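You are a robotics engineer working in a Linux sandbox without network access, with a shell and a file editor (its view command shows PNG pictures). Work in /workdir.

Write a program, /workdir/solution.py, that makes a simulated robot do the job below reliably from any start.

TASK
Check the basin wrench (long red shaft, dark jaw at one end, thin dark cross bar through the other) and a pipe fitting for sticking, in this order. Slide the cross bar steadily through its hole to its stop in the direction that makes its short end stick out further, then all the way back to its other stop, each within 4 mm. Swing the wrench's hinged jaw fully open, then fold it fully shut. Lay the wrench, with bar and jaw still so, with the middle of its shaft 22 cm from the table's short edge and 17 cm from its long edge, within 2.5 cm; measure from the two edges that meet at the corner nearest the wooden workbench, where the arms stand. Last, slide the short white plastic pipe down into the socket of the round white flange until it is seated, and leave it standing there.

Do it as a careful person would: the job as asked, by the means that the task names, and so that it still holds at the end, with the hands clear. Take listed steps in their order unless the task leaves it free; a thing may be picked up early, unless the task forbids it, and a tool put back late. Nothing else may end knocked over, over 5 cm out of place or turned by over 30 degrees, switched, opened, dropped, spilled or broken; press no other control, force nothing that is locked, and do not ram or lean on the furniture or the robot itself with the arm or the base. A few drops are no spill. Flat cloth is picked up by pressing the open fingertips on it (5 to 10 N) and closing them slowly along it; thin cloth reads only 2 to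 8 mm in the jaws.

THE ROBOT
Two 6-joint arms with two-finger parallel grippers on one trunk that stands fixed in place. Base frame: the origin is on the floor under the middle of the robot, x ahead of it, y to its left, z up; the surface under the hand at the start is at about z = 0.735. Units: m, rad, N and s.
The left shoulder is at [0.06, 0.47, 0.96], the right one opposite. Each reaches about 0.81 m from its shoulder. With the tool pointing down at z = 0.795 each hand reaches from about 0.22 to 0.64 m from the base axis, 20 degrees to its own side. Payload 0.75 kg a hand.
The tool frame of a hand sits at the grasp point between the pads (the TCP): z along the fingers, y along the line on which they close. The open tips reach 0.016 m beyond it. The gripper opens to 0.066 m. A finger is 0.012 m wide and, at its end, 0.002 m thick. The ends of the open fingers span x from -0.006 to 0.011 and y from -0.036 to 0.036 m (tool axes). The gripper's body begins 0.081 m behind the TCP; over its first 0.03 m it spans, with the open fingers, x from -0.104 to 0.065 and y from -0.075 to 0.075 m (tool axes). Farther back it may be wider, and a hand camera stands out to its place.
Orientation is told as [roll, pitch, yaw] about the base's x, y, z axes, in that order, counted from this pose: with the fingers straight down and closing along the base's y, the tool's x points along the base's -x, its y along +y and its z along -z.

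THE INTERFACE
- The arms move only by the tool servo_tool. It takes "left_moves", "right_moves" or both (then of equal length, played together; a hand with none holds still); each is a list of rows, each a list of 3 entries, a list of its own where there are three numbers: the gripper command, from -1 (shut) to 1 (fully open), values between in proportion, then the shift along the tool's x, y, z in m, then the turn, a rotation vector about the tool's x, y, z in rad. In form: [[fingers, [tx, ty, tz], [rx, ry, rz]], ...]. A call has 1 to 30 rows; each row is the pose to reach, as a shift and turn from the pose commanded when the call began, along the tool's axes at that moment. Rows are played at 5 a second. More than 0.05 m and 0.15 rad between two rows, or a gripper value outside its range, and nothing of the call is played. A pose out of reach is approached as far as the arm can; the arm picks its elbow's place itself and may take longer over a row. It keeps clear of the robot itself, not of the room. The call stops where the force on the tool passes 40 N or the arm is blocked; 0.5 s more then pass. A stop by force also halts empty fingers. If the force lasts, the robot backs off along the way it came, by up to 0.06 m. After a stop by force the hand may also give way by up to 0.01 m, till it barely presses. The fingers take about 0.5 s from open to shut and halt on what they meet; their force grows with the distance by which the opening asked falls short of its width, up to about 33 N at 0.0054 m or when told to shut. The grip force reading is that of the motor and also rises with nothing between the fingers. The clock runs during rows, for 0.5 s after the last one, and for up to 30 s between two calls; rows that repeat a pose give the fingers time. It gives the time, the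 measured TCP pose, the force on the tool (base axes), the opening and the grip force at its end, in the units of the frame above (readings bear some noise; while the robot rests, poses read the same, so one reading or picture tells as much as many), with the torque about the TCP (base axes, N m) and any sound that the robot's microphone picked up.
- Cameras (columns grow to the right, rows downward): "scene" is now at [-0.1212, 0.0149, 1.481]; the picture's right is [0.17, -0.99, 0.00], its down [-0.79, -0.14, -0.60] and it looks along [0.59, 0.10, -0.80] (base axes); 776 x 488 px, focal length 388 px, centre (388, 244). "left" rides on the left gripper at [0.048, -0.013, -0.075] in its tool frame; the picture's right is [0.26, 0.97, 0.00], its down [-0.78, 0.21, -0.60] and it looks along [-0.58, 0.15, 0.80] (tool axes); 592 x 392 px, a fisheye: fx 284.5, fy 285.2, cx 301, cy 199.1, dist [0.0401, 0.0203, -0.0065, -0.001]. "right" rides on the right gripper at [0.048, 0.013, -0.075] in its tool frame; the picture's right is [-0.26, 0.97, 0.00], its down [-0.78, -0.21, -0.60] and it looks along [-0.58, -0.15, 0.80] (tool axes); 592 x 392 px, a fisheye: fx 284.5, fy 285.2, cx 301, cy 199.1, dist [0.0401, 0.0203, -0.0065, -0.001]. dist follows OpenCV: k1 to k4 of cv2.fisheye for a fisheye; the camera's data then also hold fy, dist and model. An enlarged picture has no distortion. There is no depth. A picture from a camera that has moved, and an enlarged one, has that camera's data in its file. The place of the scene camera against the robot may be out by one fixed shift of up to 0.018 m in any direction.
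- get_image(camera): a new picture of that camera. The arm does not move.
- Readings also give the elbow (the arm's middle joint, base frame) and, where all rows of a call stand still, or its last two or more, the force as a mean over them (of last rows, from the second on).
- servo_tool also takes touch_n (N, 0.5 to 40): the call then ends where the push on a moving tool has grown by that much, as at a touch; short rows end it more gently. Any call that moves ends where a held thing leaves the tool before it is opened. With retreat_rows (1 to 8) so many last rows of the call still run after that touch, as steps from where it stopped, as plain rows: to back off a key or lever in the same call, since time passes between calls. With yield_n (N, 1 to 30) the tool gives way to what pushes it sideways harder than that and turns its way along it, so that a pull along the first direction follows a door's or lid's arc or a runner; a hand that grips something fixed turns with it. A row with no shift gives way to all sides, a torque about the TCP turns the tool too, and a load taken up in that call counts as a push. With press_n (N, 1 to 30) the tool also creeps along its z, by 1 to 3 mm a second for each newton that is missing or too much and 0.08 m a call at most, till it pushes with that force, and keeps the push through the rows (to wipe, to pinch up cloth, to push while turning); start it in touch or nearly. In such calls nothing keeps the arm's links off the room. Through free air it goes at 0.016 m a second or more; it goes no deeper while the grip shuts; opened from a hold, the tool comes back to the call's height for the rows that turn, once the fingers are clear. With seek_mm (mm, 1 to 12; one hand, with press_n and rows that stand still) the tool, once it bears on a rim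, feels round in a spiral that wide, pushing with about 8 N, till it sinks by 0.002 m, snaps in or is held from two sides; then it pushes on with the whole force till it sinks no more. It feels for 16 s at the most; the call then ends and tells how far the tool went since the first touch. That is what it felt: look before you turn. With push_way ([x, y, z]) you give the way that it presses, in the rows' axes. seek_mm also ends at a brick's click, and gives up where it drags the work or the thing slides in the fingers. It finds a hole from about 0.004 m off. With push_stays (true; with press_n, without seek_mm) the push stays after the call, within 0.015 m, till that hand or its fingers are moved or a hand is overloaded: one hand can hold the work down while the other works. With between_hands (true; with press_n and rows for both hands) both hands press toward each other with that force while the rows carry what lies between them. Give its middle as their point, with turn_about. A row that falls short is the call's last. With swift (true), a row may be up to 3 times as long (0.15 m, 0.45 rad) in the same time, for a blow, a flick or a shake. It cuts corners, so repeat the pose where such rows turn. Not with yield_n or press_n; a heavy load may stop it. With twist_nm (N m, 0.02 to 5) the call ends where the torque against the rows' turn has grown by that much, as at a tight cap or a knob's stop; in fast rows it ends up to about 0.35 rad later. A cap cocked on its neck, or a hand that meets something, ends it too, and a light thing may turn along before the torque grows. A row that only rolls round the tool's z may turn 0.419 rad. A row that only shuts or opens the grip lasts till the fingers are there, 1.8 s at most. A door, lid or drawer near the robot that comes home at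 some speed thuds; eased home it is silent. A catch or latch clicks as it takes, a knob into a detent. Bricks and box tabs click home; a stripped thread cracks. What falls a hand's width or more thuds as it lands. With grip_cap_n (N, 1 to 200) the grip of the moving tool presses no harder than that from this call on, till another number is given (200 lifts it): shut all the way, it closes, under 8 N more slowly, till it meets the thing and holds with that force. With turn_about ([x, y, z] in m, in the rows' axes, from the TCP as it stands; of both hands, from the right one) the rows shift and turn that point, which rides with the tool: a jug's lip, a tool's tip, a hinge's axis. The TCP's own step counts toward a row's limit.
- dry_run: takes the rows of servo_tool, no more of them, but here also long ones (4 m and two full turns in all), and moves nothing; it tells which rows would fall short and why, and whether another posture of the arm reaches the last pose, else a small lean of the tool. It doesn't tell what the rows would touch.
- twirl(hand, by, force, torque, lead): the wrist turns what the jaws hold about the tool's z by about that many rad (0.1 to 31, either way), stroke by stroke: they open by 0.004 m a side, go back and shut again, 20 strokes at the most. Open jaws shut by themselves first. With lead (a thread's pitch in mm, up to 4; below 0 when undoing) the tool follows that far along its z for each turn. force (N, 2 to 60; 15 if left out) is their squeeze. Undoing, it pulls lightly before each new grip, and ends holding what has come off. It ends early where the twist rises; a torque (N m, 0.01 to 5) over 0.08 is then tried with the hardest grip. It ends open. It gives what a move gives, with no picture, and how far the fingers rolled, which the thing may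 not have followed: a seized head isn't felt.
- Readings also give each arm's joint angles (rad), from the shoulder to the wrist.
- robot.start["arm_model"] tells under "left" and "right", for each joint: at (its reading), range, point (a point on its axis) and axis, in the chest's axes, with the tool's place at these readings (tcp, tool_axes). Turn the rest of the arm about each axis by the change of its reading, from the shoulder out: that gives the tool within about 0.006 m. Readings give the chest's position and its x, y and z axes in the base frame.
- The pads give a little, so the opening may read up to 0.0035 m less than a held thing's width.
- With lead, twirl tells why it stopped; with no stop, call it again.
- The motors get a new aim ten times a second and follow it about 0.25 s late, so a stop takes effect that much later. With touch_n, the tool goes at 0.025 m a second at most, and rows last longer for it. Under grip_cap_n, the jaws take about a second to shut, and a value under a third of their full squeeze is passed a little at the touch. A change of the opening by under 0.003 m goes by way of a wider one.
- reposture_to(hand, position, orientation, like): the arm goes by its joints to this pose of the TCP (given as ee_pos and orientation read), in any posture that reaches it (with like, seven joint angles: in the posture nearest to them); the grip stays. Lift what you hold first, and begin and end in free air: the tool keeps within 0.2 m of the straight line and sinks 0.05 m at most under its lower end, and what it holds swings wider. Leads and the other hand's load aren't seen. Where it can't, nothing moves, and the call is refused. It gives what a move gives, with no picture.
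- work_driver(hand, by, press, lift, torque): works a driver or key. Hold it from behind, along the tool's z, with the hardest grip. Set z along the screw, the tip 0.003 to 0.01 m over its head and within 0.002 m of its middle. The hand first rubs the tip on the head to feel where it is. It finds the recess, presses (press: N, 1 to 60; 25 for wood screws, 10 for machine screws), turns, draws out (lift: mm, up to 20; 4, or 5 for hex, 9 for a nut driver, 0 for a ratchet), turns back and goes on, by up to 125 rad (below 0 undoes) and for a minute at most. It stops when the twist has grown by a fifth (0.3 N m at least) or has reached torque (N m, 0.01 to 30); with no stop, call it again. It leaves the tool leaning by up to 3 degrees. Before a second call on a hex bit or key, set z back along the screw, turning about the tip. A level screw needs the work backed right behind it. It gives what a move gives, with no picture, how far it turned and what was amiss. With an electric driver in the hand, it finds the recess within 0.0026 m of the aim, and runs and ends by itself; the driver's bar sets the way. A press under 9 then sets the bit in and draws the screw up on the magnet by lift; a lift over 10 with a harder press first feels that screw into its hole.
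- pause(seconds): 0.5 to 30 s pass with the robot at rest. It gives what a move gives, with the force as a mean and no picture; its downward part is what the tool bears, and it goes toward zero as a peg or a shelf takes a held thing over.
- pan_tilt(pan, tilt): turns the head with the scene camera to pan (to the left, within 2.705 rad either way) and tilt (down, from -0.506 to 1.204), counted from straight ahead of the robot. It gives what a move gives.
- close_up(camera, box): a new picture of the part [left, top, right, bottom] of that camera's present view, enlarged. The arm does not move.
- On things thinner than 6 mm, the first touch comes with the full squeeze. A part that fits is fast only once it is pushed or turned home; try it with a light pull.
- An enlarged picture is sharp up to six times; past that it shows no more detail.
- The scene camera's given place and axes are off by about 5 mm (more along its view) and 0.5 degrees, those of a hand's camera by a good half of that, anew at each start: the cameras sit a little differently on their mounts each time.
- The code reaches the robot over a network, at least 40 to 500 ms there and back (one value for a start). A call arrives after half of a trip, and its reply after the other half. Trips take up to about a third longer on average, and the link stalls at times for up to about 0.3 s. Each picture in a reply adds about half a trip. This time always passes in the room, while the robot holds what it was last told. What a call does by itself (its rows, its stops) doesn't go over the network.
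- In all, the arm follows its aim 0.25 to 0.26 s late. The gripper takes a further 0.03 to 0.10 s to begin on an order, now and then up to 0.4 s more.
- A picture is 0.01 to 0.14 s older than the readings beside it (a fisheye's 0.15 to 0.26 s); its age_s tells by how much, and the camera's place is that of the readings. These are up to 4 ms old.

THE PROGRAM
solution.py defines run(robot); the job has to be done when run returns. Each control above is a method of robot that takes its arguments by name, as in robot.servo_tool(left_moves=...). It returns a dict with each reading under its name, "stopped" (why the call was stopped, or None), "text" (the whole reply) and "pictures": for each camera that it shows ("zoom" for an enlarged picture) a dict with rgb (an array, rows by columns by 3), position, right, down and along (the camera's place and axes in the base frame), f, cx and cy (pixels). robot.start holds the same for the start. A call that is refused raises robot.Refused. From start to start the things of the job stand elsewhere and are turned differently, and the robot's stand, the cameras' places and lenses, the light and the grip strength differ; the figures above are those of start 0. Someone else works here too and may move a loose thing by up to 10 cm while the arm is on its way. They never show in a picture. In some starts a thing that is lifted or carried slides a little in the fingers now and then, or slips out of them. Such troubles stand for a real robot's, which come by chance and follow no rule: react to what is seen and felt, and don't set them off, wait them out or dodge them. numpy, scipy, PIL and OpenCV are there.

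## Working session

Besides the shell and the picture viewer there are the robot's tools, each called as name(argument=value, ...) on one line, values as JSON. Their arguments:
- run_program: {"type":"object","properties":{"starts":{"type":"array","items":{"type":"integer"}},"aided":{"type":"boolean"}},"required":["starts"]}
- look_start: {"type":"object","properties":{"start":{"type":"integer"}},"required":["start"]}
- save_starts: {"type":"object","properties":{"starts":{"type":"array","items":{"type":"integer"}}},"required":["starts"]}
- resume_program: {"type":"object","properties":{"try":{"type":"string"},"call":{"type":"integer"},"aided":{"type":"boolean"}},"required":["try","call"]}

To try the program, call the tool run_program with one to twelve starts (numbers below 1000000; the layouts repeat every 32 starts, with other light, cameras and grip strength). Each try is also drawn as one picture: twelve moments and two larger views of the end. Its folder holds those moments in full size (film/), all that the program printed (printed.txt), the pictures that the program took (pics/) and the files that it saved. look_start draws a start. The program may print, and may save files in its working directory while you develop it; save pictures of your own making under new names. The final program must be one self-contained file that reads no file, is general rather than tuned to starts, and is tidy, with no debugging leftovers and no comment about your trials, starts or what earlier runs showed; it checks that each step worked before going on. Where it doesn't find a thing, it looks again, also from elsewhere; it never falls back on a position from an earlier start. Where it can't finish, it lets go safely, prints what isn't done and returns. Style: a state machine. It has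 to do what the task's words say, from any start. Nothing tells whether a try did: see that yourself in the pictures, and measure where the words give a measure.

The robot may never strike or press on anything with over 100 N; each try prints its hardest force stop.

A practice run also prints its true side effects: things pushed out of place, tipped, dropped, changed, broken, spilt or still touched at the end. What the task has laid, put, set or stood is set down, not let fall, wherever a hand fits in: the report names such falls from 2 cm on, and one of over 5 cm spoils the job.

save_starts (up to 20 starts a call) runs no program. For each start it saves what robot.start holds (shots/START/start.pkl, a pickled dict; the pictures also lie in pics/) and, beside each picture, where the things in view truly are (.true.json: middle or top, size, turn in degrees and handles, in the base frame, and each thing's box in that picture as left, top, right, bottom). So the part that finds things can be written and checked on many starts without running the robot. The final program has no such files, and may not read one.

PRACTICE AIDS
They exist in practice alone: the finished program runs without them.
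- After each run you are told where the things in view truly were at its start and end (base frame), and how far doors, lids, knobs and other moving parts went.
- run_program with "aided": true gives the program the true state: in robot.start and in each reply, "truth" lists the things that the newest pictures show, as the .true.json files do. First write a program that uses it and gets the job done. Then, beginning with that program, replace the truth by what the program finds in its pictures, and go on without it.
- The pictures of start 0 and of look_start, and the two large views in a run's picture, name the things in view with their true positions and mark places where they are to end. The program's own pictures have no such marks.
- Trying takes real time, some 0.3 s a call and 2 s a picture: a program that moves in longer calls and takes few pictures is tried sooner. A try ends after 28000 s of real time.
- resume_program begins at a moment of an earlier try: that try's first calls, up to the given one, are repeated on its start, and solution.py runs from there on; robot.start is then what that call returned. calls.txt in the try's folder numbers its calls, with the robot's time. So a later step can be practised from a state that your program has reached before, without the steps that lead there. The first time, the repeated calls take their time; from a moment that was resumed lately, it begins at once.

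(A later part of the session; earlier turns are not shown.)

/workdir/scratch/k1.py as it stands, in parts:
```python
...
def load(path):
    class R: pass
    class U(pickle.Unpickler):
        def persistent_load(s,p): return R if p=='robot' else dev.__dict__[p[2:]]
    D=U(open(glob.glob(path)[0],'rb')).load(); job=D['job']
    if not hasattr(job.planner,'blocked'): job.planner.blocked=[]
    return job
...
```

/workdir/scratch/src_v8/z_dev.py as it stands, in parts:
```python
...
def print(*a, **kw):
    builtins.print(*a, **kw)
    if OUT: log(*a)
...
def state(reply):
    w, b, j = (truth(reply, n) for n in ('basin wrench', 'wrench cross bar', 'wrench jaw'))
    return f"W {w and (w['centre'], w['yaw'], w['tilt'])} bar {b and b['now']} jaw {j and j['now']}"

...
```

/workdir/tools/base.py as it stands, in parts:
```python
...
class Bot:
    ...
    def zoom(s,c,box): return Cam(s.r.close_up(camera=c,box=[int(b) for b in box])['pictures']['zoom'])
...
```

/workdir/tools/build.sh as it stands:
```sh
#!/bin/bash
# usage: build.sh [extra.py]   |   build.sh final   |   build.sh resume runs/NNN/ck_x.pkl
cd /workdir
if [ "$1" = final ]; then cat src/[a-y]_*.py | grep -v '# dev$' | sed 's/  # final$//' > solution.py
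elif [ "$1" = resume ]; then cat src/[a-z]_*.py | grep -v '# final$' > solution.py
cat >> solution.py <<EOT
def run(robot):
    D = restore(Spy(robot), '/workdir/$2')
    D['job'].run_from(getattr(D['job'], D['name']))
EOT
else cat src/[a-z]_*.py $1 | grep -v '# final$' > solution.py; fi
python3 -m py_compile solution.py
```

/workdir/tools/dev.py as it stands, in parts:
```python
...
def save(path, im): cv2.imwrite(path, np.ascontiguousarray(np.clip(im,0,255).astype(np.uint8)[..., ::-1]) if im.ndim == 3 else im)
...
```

View /workdir/scratch/v1.png

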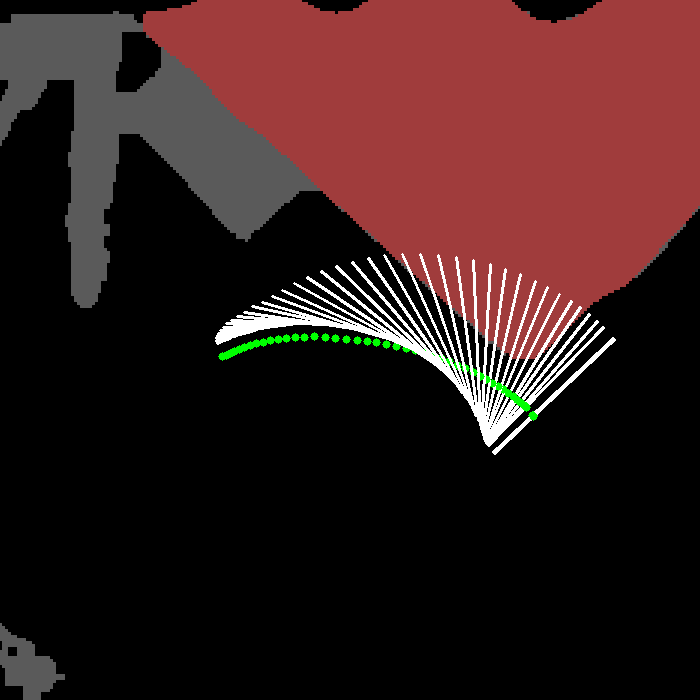

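```bash
cd /workdir; cat runs/049_start206/calls.txt | awk '{printf "%s:%s%s ", $1,$2,($4=="close_up"?"C":"")}' | cut -c900-; echo; python3 - <<'EOF'
import json,glob
import numpy as np
for f in sorted(glob.glob('runs/049_start206/pics/*zoom.json'))[36:]:
    d=json.load(open(f)); print(f[-13:-10], np.round(d['position'],2), round(d['f']), end=' | ')
EOF
```

```text
.4 102:220.0 103:221.8 104:223.3 105:223.4C 106:229.8 107:235.3 108:235.3C 109:237.6 110:238.7 111:239.9 112:241.2 113:242.6 114:244.2 115:249.6 116:249.6C 117:255.7 118:256.6 119:258.2 120:260.0 121:261.5 122:261.6C 123:282.1 124:287.8 125:287.9C 126:289.9 127:291.1 128:292.4 129:293.6 130:294.7 131:295.7 132:297.3 133:298.8 134:299.8 135:303.1 136:304.5 137:306.3 138:307.2 139:308.8 140:310.6 141:312.1 142:312.1C 143:317.6 144:324.0 145:324.1C 146:325.8 147:326.9 148:328.1 149:329.3 150:330.6 151:332.2 152:333.8 153:334.7 154:336.1 155:337.5 156:339.1 157:340.1 158:341.6 159:343.4 160:344.7 161:344.8C 162:349.7 163:349.8C 164:352.2 165:353.4 166:354.5 167:355.9 168:357.3 169:358.8 170:360.4 171:362.1 172:364.5 173:367.3 174:368.6 175:369.6 176:371.1 177:372.9 178:374.4 179:374.5C 180:382.1 181:382.1C 182:383.2C 183:383.3C 184:383.4C 185:383.5C 186:384.5C 187:384.8C 188:391.7 189:391.8C 190:393.9 191:395.1 192:396.2 193:397.4 194:398.6 195:400.1 196:402.1 197:408.8 198:411.3 199:412.3 200:412.3C 201:415.8 202:417.1 203:418.3 204:419.4 205:422.0 206:424.6 207:427.1 208:429.9 209:431.5 210:434.0 211:434.1C 212:435.4 213:437.0 214:438.7 215:440.3 216:442.1 217:448.8 218:452.5 219:452.6C 220:452.8C 

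090 [-0.11 -0.    1.49] 984 | 091 [-0.11 -0.    1.49] 984 | 092 [-0.11 -0.    1.49] 984 | 093 [-0.11 -0.    1.49] 1280 | 094 [-0.11 -0.    1.49] 4826 | 095 [-0.11 -0.    1.49] 2413 | 097 [0.26 0.03 0.87] 228 | 111 [ 0.29 -0.    0.88] 228 | 115 [0.31 0.02 0.88] 228 | 129 [0.29 0.05 0.88] 228 | 133 [0.45 0.22 0.88] 228 | 142 [0.46 0.2  0.83] 228 | 148 [0.45 0.22 0.88] 228 | 152 [ 0.29 -0.03  0.88] 228 | 170 [ 0.4  -0.08  0.88] 228 | 174 [0.37 0.04 0.86] 228 | 191 [0.39 0.03 0.86] 228 | 193 [0.38 0.09 0.89] 228 | 211 [0.42 0.02 0.9 ] 228 | 213 [-0.11 -0.    1.49] 1351 | 214 [-0.11 -0.    1.49] 984 | 215 [-0.11 -0.    1.49] 984 | 216 [-0.11 -0.    1.49] 984 | 217 [-0.11 -0.    1.49] 1362 | 218 [-0.11 -0.    1.49] 4968 | 219 [-0.11 -0.    1.49] 2863 | 221 [ 0.35 -0.07  0.84] 228 | 233 [ 0.44 -0.    0.94] 347 | 245 [ 0.43 -0.01  0.89] 347 | 254 [-0.11 -0.    1.49] 2111 | 255 [-0.11 -0.    1.49] 1362 | 
```

View /workdir/runs/049_start206/film.png

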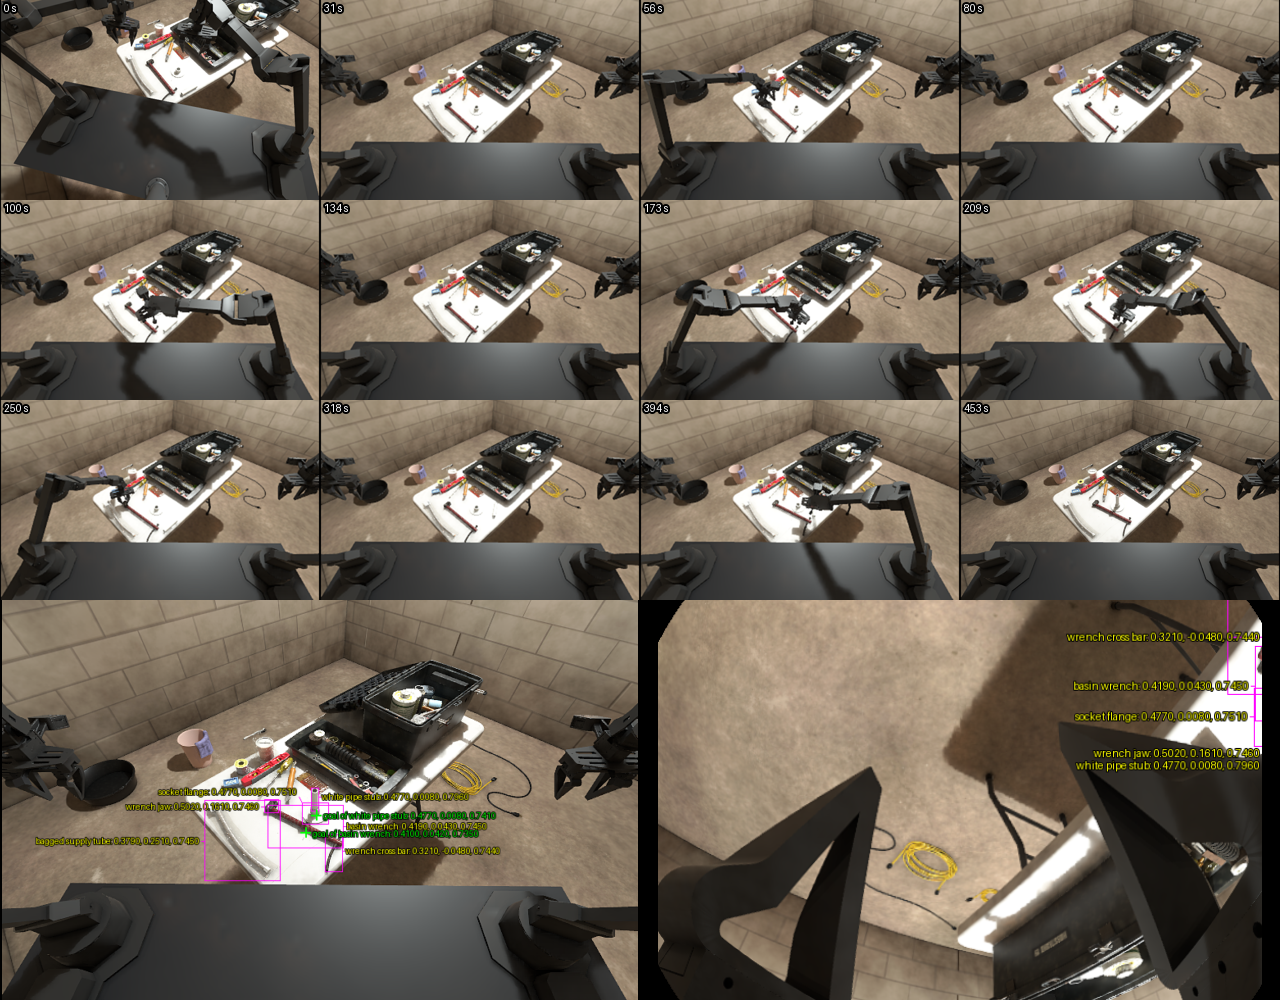

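```bash
cd /workdir; cat runs/049_start206/calls.txt | awk '{printf "%s:%s%s ", $1,$2,($4=="close_up"?"C":"")}' | cut -c1-900; echo; python3 - <<'EOF'
import json,glob
import numpy as np
from PIL import Image
for f in sorted(glob.glob('runs/049_start206/pics/*zoom.json'))[14:40]:
    d=json.load(open(f)); print(f[-13:-10], np.round(d['position'],3), np.round(d['along'],2), round(d['f']))
EOF
```

```text
1:3.4 2:8.6 3:9.8 4:9.8C 5:10.4C 6:10.5C 7:10.6C 8:19.9C 9:31.4C 10:32.6C 11:37.2 12:37.2C 13:40.6 14:40.7C 15:42.9 16:42.9C 17:45.7 18:45.8C 19:50.6 20:50.6C 21:53.5 22:53.5C 23:55.9 24:56.0C 25:59.8 26:59.8C 27:63.9 28:74.2C 29:75.4C 30:78.8C 31:80.0C 32:85.5 33:85.5C 34:89.3 35:89.4C 36:91.4 37:91.4C 38:94.7 39:94.8C 40:99.6 41:99.6C 42:102.0 43:102.1C 44:104.5 45:104.5C 46:108.1 47:108.2C 48:113.1 49:122.3C 50:123.4C 51:126.5C 52:126.6C 53:126.7C 54:126.8C 55:127.8C 56:133.6C 57:140.8 58:140.8C 59:142.9 60:144.1 61:145.5 62:146.6 63:147.9 64:149.4 65:150.6 66:151.5 67:153.1 68:154.8 69:156.4 70:162.3 71:162.3C 72:162.4C 73:162.5C 74:162.6C 75:163.7C 76:163.9C 77:170.4 78:170.5C 79:172.9 80:174.1 81:175.2 82:176.4 83:177.6 84:179.1 85:184.1 86:185.0 87:186.6 88:188.4 89:189.9 90:190.0C 91:197.1 92:202.7 93:202.8C 94:204.9 95:206.1 96:207.4 97:208.8 98:209.9 99:211.5 100:217.5 101:218.

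033 [0.277 0.202 0.933] [ 0.69 -0.54 -0.47] 228
036 [-0.115 -0.     1.488] [ 0.66 -0.   -0.75] 1280
038 [-0.115 -0.     1.488] [ 0.66 -0.   -0.75] 4826
039 [-0.115 -0.     1.488] [ 0.66 -0.   -0.75] 1280
040 [-0.115 -0.     1.488] [ 0.66 -0.   -0.75] 4826
044 [ 0.306 -0.043  0.913] [ 0.59  0.65 -0.48] 228
046 [ 0.408 -0.094  0.897] [-0.04  0.92 -0.39] 228
049 [ 0.396 -0.074  0.946] [-0.08  0.81 -0.57] 228
051 [ 0.387 -0.12   0.889] [ 0.14  0.89 -0.44] 228
054 [0.227 0.021 0.944] [ 0.83  0.31 -0.46] 228
056 [0.28  0.007 0.928] [ 0.78  0.18 -0.61] 228
058 [0.254 0.052 0.892] [ 0.89  0.08 -0.44] 228
061 [ 0.299 -0.055  0.932] [ 0.59  0.65 -0.48] 228
063 [-0.115 -0.     1.488] [ 0.66 -0.   -0.75] 1280
065 [-0.115 -0.     1.488] [ 0.66 -0.   -0.75] 4826
066 [-0.115 -0.     1.488] [ 0.66 -0.   -0.75] 984
067 [-0.115 -0.     1.488] [ 0.66 -0.   -0.75] 984
068 [-0.115 -0.     1.488] [ 0.66 -0.   -0.75] 984
069 [-0.115 -0.     1.488] [ 0.66 -0.   -0.75] 1280
070 [-0.115 -0.     1.488] [ 0.66 -0.   -0.75] 4826
071 [-0.115 -0.     1.488] [ 0.66 -0.   -0.75] 2413
075 [0.281 0.046 0.876] [ 0.43 -0.46 -0.77] 228
090 [-0.115 -0.     1.488] [ 0.66 -0.   -0.75] 984
091 [-0.115 -0.     1.488] [ 0.66 -0.   -0.75] 984
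092 [-0.115 -0.     1.488] [ 0.66 -0.   -0.75] 984
093 [-0.115 -0.     1.488] [ 0.66 -0.   -0.75] 1280
```

```bash
cd /workdir; cat > scratch/e_show.py <<'EOF'
def run(robot):
    s = robot.start
    for k in s:
        if k.startswith('right_') or k in ('t', 'stopped'): builtins.print(k, s[k])
    try:
        v = robot.close_up(camera='right', box=[160, 100, 440, 330])
        builtins.print(state(v))
    except Exception as e: builtins.print(e)
EOF
tools/build.sh scratch/e_show.py
```

```text
(no output)
```

resume_program(try="049_start206", call=63, aided=true)

```text
start 206: the program ran to its end; ended at 147 s after 1 calls; force stops 0; side effects: none; picture: runs/051_start206/film.png
truly, at the start (base frame, m): wrench cross bar middle [0.267, 0.042, 0.744], slid to 0.008 (shut 0.0, open 0.03); wrench jaw middle [0.486, 0.209, 0.746], turned to 0.2 degrees (shut 0.0, open 60.0); basin wrench middle [0.378, 0.113, 0.745], turned 46.0 degrees; white pipe stub middle [0.325, -0.073, 0.746], turned 134.0 degrees; socket flange middle [0.449, 0.015, 0.751], turned 45.0 degrees; bagged supply tube middle [0.379, 0.251, 0.745], turned 43.0 degrees; large roller wheel middle [0.537, 0.104, 0.747], turned to 0.7 degrees (shut 0.0, open 360.0); rubber eraser block middle [0.552, -0.177, 0.747], turned 35.0 degrees; brad box middle [0.604, 0.317, 0.746], turned 108.0 degrees; square key middle [0.58, -0.175, 0.742], turned -56.0 degrees; carpenter pencil middle [0.604, -0.139, 0.741], turned 27.0 degrees; rubber stopper middle [0.574, -0.202, 0.746], turned 45.0 degrees; midget wrench pouch middle [0.622, 0.021, 0.738], turned 44.0 degrees; brass slug middle [0.6, -0.157, 0.741], turned 45.0 degrees; steel coupler middle [0.604, -0.177, 0.744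], turned 45.0 degrees; spline roller middle [0.625, 0.099, 0.747], turned -3.0 degrees
truly, at the end (base frame, m): wrench cross bar middle [0.267, 0.042, 0.744], slid to 0.008 (shut 0.0, open 0.03); wrench jaw middle [0.486, 0.209, 0.746], turned to 0.2 degrees (shut 0.0, open 60.0); basin wrench middle [0.378, 0.113, 0.745], turned 46.0 degrees; white pipe stub middle [0.325, -0.073, 0.746], turned 134.0 degrees; socket flange middle [0.449, 0.015, 0.751], turned 45.0 degrees; large roller wheel middle [0.537, 0.104, 0.747], turned to 0.7 degrees (shut 0.0, open 360.0); bagged supply tube middle [0.379, 0.251, 0.745], turned 43.0 degrees; rubber eraser block middle [0.552, -0.177, 0.747], turned 35.0 degrees; midget wrench pouch middle [0.622, 0.021, 0.738], turned 44.0 degrees; carpenter pencil middle [0.604, -0.139, 0.741], turned 27.0 degrees; spline roller middle [0.625, 0.099, 0.747], turned -3.0 degrees; rubber stopper middle [0.574, -0.202, 0.746], turned 45.0 degrees; steel coupler middle [0.604, -0.177, 0.744], turned 45.0 degrees; large socket middle [0.636, -0.143, 0.748], turned 45.0 degrees; half-inch wrench middle [0.689, -0.042, 0.741], turned 45.0 degrees; thin wrench middle [0.695, -0.052, 0.745], turned 41.0 degrees
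truly, parts that move: wrench cross bar slides from 0 (shut) to 30 (open) mm: 8 at the start, 8 to 8 on the way, 8 at the end; wrench jaw turns from 0 (shut) to 60 (open) degrees: 0.2 at the start, 0.2 to 0.2 on the way, 0.2 at the end; large roller wheel turns from 0 (shut) to 360 (open) degrees: 0.7 at the start, 0.7 to 0.7 on the way, 0.7 at the end
stopped None
t 147.2
right_ee_pos [0.3204, 0.0066, 0.75]
right_orientation [0.019, -0.052, -0.607]
right_force [-1.1, -2.1, 6.5]
right_ft_torque [-0.28, 0.2, 0.04]
right_grip_width 0.0298
right_grasp_force 0.0
right_joint angles [1.091, 0.93, 0.0, 1.133, -0.061, 1.066, 1.724]
right_elbow [0.1897, -0.2277, 1.092]
W ([0.378, 0.113, 0.745], 46.0, 0) bar 0.008 jaw 0.2
```

resume_program(try="049_start206", call=65, aided=true)

```text
start 206: the program ran to its end; ended at 154 s after 1 calls; force stops 0; side effects: basin wrench bar is still touched; picture: runs/052_start206/film.png
truly, at the start (base frame, m): wrench cross bar middle [0.267, 0.042, 0.744], slid to 0.008 (shut 0.0, open 0.03); wrench jaw middle [0.486, 0.209, 0.746], turned to 0.2 degrees (shut 0.0, open 60.0); basin wrench middle [0.378, 0.113, 0.745], turned 46.0 degrees; white pipe stub middle [0.325, -0.073, 0.746], turned 134.0 degrees; socket flange middle [0.449, 0.015, 0.751], turned 45.0 degrees; bagged supply tube middle [0.379, 0.251, 0.745], turned 43.0 degrees; large roller wheel middle [0.537, 0.104, 0.747], turned to 0.7 degrees (shut 0.0, open 360.0); rubber eraser block middle [0.552, -0.177, 0.747], turned 35.0 degrees; brad box middle [0.604, 0.317, 0.746], turned 108.0 degrees; square key middle [0.58, -0.175, 0.742], turned -56.0 degrees; carpenter pencil middle [0.604, -0.139, 0.741], turned 27.0 degrees; rubber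 stopper middle [0.574, -0.202, 0.746], turned 45.0 degrees; midget wrench pouch middle [0.622, 0.021, 0.738], turned 44.0 degrees; brass slug middle [0.6, -0.157, 0.741], turned 45.0 degrees; steel coupler middle [0.604, -0.177, 0.744], turned 45.0 degrees; spline roller middle [0.625, 0.099, 0.747], turned -3.0 degrees
truly, at the end (base frame, m): wrench cross bar middle [0.286, 0.027, 0.743], slid to 0.0154 (shut 0.0, open 0.03); wrench jaw middle [0.488, 0.212, 0.746], turned to 0.3 degrees (shut 0.0, open 60.0); basin wrench middle [0.386, 0.11, 0.745], turned 50.0 degrees; white pipe stub middle [0.325, -0.073, 0.746], turned 134.0 degrees; socket flange middle [0.449, 0.015, 0.751], turned 45.0 degrees; large roller wheel middle [0.537, 0.104, 0.747], turned to 0.7 degrees (shut 0.0, open 360.0); bagged supply tube middle [0.379, 0.251, 0.745], turned 43.0 degrees; rubber eraser block middle [0.552, -0.177, 0.747], turned 35.0 degrees; midget wrench pouch middle [0.622, 0.021, 0.738], turned 44.0 degrees; carpenter pencil middle [0.604, -0.139, 0.741], turned 27.0 degrees; rubber stopper middle [0.574, -0.202, 0.746], turned 45.0 degrees; spline roller middle [0.625, 0.099, 0.747], turned -3.0 degrees; steel coupler middle [0.604, -0.177, 0.744], turned 45.0 degrees; large socket middle [0.636, -0.143, 0.748], turned 45.0 degrees; half-inch wrench middle [0.689, -0.042, 0.741], turned 45.0 degrees; thin wrench middle [0.695, -0.052, 0.745], turned 41.0 degrees
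truly, parts that move: wrench cross bar slides from 0 (shut) to 30 (open) mm: 8 at the start, 7.8 to 15.4 on the way, 15.4 at the end; wrench jaw turns from 0 (shut) to 60 (open) degrees: 0.2 at the start, 0 to 0.3 on the way, 0.3 at the end; large roller wheel turns from 0 (shut) to 360 (open) degrees: 0.7 at the start, 0.7 to 0.7 on the way, 0.7 at the end
stopped None
t 153.5
right_ee_pos [0.3412, -0.0061, 0.7502]
right_orientation [0.049, -0.039, -0.6]
right_force [8.2, 20.6, -1.9]
right_ft_torque [-0.41, 0.26, 0.02]
right_grip_width 0.0089
right_grasp_force 30.0
right_joint angles [1.042, 0.906, 0.0, 1.185, -0.049, 1.005, 1.665]
right_elbow [0.1997, -0.2377, 1.099]
W ([0.386, 0.11, 0.745], 50.0, 0) bar 0.0154 jaw 0.3
```

resume_program(try="049_start206", call=66, aided=true)

```text
start 206: the program ran to its end; ended at 155 s after 1 calls; force stops 0; side effects: basin wrench bar is still touched; picture: runs/053_start206/film.png
truly, at the start (base frame, m): wrench cross bar middle [0.267, 0.042, 0.744], slid to 0.008 (shut 0.0, open 0.03); wrench jaw middle [0.486, 0.209, 0.746], turned to 0.2 degrees (shut 0.0, open 60.0); basin wrench middle [0.378, 0.113, 0.745], turned 46.0 degrees; white pipe stub middle [0.325, -0.073, 0.746], turned 134.0 degrees; socket flange middle [0.449, 0.015, 0.751], turned 45.0 degrees; bagged supply tube middle [0.379, 0.251, 0.745], turned 43.0 degrees; large roller wheel middle [0.537, 0.104, 0.747], turned to 0.7 degrees (shut 0.0, open 360.0); rubber eraser block middle [0.552, -0.177, 0.747], turned 35.0 degrees; brad box middle [0.604, 0.317, 0.746], turned 108.0 degrees; square key middle [0.58, -0.175, 0.742], turned -56.0 degrees; carpenter pencil middle [0.604, -0.139, 0.741], turned 27.0 degrees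; rubber stopper middle [0.574, -0.202, 0.746], turned 45.0 degrees; midget wrench pouch middle [0.622, 0.021, 0.738], turned 44.0 degrees; brass slug middle [0.6, -0.157, 0.741], turned 45.0 degrees; steel coupler middle [0.604, -0.177, 0.744], turned 45.0 degrees; spline roller middle [0.625, 0.099, 0.747], turned -3.0 degrees
truly, at the end (base frame, m): wrench cross bar middle [0.289, 0.024, 0.743], slid to 0.0161 (shut 0.0, open 0.03); wrench jaw middle [0.488, 0.212, 0.746], turned to 0.3 degrees (shut 0.0, open 60.0); basin wrench middle [0.387, 0.109, 0.745], turned 51.0 degrees; white pipe stub middle [0.325, -0.073, 0.746], turned 134.0 degrees; socket flange middle [0.449, 0.015, 0.751], turned 45.0 degrees; large roller wheel middle [0.537, 0.104, 0.747], turned to 0.7 degrees (shut 0.0, open 360.0); rubber eraser block middle [0.552, -0.177, 0.747], turned 35.0 degrees; bagged supply tube middle [0.379, 0.251, 0.745], turned 43.0 degrees; midget wrench pouch middle [0.622, 0.021, 0.738], turned 44.0 degrees; carpenter pencil middle [0.604, -0.139, 0.741], turned 27.0 degrees; rubber stopper middle [0.574, -0.202, 0.746], turned 45.0 degrees; spline roller middle [0.625, 0.099, 0.747], turned -3.0 degrees; steel coupler middle [0.604, -0.177, 0.744], turned 45.0 degrees; large socket middle [0.636, -0.143, 0.748], turned 45.0 degrees; half-inch wrench middle [0.689, -0.042, 0.741], turned 45.0 degrees; thin wrench middle [0.695, -0.052, 0.745], turned 41.0 degrees
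truly, parts that move: wrench cross bar slides from 0 (shut) to 30 (open) mm: 8 at the start, 7.8 to 16.1 on the way, 16.1 at the end; wrench jaw turns from 0 (shut) to 60 (open) degrees: 0.2 at the start, 0 to 0.3 on the way, 0.3 at the end; large roller wheel turns from 0 (shut) to 360 (open) degrees: 0.7 at the start, 0.7 to 0.7 on the way, 0.7 at the end
stopped None
t 154.5
right_ee_pos [0.3439, -0.0083, 0.7503]
right_orientation [0.049, -0.044, -0.602]
right_force [12.2, 22.9, -9.6]
right_ft_torque [-0.33, 0.31, 0.02]
right_grip_width 0.0089
right_grasp_force 30.0
right_joint angles [1.037, 0.904, 0.0, 1.187, -0.054, 1.005, 1.665]
right_elbow [0.2007, -0.2377, 1.1]
W ([0.387, 0.109, 0.745], 51.0, 0) bar 0.0161 jaw 0.3
```

```bash
cd /workdir; sed -n '/== slide_bar_out/,/== swing/p' runs/050_start206/out.txt | cut -c1-200; grep -n "calibrated\|lined" runs/050_start206/out.txt | cut -c1-200; sed -n '57,70p' runs/050_start206/trace.txt | cut -c1-200; python3 - <<'EOF'
from PIL import Image
import glob
fs=[sorted(glob.glob('runs/05%d_start206/pics/*zoom.png'%k))[-1] for k in (1,2)]+['runs/049_start206/pics/075_zoom.png']
ims=[Image.open(f) for f in fs]
W=max(i.size[0] for i in ims); H=max(i.size[1] for i in ims)
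o=Image.new('RGB',(3*W,H))
for k,i in enumerate(ims): o.paste(i,(k*W,0))
o.save('scratch/v1.png')
EOF
```

```text
== slide_bar_out W 378,113,745 y46 t0 | 0.008 | 0.2 | P 325,-73,746 y134 t0 | F 449,15,751 y45 t0
plan basin wrench 1 0.17 right [ 63.  53.  65.   0.  62. 100.]
   track basin wrench [(0.36, 0.64, [0.0, 1.0, 0.0, -1.0])]
   parts [0.38, 0.88, 0.0] [  0.1   0.1   0.    1.8   0.3 100. ] slide 8.7 jaw 0.3 0.3 0.0
   down [-0.4 -1.4 -2.1 -8.6  4.3  1.8]
   down [ 1.   0.8  0.9  3.4 -1.6  1. ]
   down [-0.1  1.1  0.6  2.9 -2.1 -1.1]
   held 0.0086 [-0.4  0.6 -0.9  4.3 -4.9 -3.4] W 379,114,745 y46 t1 | 0.0078 | 0.7 | P 325,-73,746 y134 t0 | F 449,15,751 y45 t0
   press 10.0
   stroke [-2.1  8.4  0.1 30.9 -6.6  1.9] 0.0086 W 382,116,745 y47 t0 | 0.03 | 0.8 | P 325,-73,746 y134 t0 | F 449,15,751 y45 t0
   track basin wrench [(0.23, 0.56, [3.0, 3.0, 0.0, 25.0])]
   parts [0.41, 0.7, 0.0] [  0.1   0.1   0.    1.5   0.2 100. ] slide 30.3 jaw 0.3 0.3 0.0
== slide_bar_back W 382,116,745 y47 t0 | 0.03 | 0.8 | P 325,-73,746 y134 t0 | F 449,15,751 y45 t0
plan basin wrench 1 0.21 left [61. 51. 70. -5. 52. 27.]
   track basin wrench [(0.36, 0.57, [-1.0, 1.0, 0.0, 1.0])]
   parts [0.46, 0.7, 0.0] [  0.1   0.1   0.    1.2   0.3 100. ] slide 30.6 jaw 0.3 0.3 0.0
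   down [ 0.2  0.6 -1.1 -1.6 -1.3  0.2]
   down [ 0.9 -0.2  0.7  1.5  1.4 -0.7]
   down [-0.5  0.1 -0.8  0.4 -0.4  0.3]
   held 0.0088 [-1.3 -0.4 -0.9  0.2  1.   1.2] W 382,116,745 y47 t0 | 0.03 | 0.8 | P 325,-73,746 y134 t0 | F 449,15,751 y45 t0
   press 10.7
   stroke [  3.3  -6.2   0.1 -27.6 -19.3 -10. ] 0.0088 W 380,117,745 y46 t0 | -0.0 | 0.7 | P 325,-73,746 y134 t0 | F 449,15,751 y45 t0
   track basin wrench [(0.39, 0.61, [-1.0, 0.0, 0.0, -16.0])]
   parts [0.48, 0.62, 0.99] [ 0.1  0.1  0.   1.   0.3 20.9] slide 0.3 jaw -2.4 -1.4 0.99
== swing_jaw W 380,117,745 y47 t0 | 0.0 | 0.7 | P 325,-73,746 y134 t0 | F 449,15,751 y45 t0
10:calibrated left 8 801 True [-0.   -0.01 -0.53 -0.09  1.97 -1.77] [ 0.  -0.4  0.3] [-0.49  0.33  0.02] 0.22
15:lined up left basin wrench [ 16.   10.2  -0.7 -12.5]
19:calibrated right 8 1292 True [ 0.   -0.09 -0.04  3.54  1.15  0.81] [-0.8 -0.   3.5] [ 0.22  0.31 -0.04] 0.23
24:lined up right basin wrench [ 26.4   1.    2.7 -23. ]
57 servo_tool {} t=132.5 right p=[0.3185, 0.007, 0.8051] o=[0.023, -0.056, -0.604] F=[-9.7, -18.4, 3.4] T=[-0.39, 0.14, 0.04] w=0.0659 g=0.1 
58 close_up {'camera': 'right', 'box': [60, 0, 540, 330]} t=None 0.80 times; it has an f, cx and cy of its own
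59 servo_tool {} t=134.7 right p=[0.3185, 0.0086, 0.8057] o=[0.026, -0.054, -0.603] F=[-8.8, -18.9, 3.0] T=[0.08, -0.05, 0.01] w=0.03 g=0.1 
60 servo_tool {} t=135.8 right p=[0.3194, 0.008, 0.7817] o=[0.025, -0.053, -0.606] F=[0.2, 2.9, 5.5] T=[-0.44, 0.13, 0.06] w=0.03 g=0.1 
61 servo_tool {} t=137.2 right p=[0.3198, 0.0065, 0.769] o=[0.016, -0.054, -0.606] F=[-6.3, -9.0, 6.1] T=[-0.43, 0.13, -0.01] w=0.03 g=0.1 
62 servo_tool {} t=138.3 right p=[0.321, 0.0088, 0.762] o=[0.029, -0.051, -0.606] F=[0.6, 3.4, 5.4] T=[-0.39, 0.26, -0.02] w=0.03 g=0.0 
63 servo_tool {} t=139.7 right p=[0.3198, 0.0092, 0.7517] o=[0.029, -0.051, -0.607] F=[2.7, 2.9, 4.9] T=[-0.36, 0.22, -0.04] w=0.03 g=0.0 
64 servo_tool {} t=141.3 right p=[0.3195, 0.0087, 0.7502] o=[0.032, -0.052, -0.609] F=[5.2, 7.8, 6.3] T=[-0.36, 0.41, -0.08] w=0.0086 g=29.5 
65 servo_tool {} t=146.1 right p=[0.3409, -0.006, 0.7502] o=[0.051, -0.038, -0.602] F=[8.9, 21.0, -1.8] T=[-0.44, 0.22, -0.02] w=0.0086 g=30.6 
66 servo_tool {} t=147.0 right p=[0.341, -0.006, 0.7503] o=[0.051, -0.038, -0.604] F=[4.8, 6.3, -0.7] T=[-0.36, 0.08, 0.04] w=0.0086 g=30.3 
67 servo_tool {} t=148.6 right p=[0.3414, -0.0054, 0.7508] o=[0.056, -0.037, -0.604] F=[3.1, 5.6, -1.0] T=[-0.22, 0.07, 0.04] w=0.0298 g=0.1 
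68 servo_tool {} t=150.3 right p=[0.3408, -0.0052, 0.8049] o=[0.061, -0.037, -0.607] F=[0.0, -0.1, -8.4] T=[0.37, -0.15, 0.0] w=0.0298 g=0.1 
69 servo_tool {} t=151.9 right p=[0.3418, -0.0048, 0.807] o=[0.064, -0.038, -0.616] F=[6.0, 7.2, -7.4] T=[0.05, 0.07, 0.0] w=0.0658 g=0.1 
70 close_up {'camera': 'right', 'box': [60, 0, 540, 330]} t=None 0.80 times; it has an f, cx and cy of its own
```

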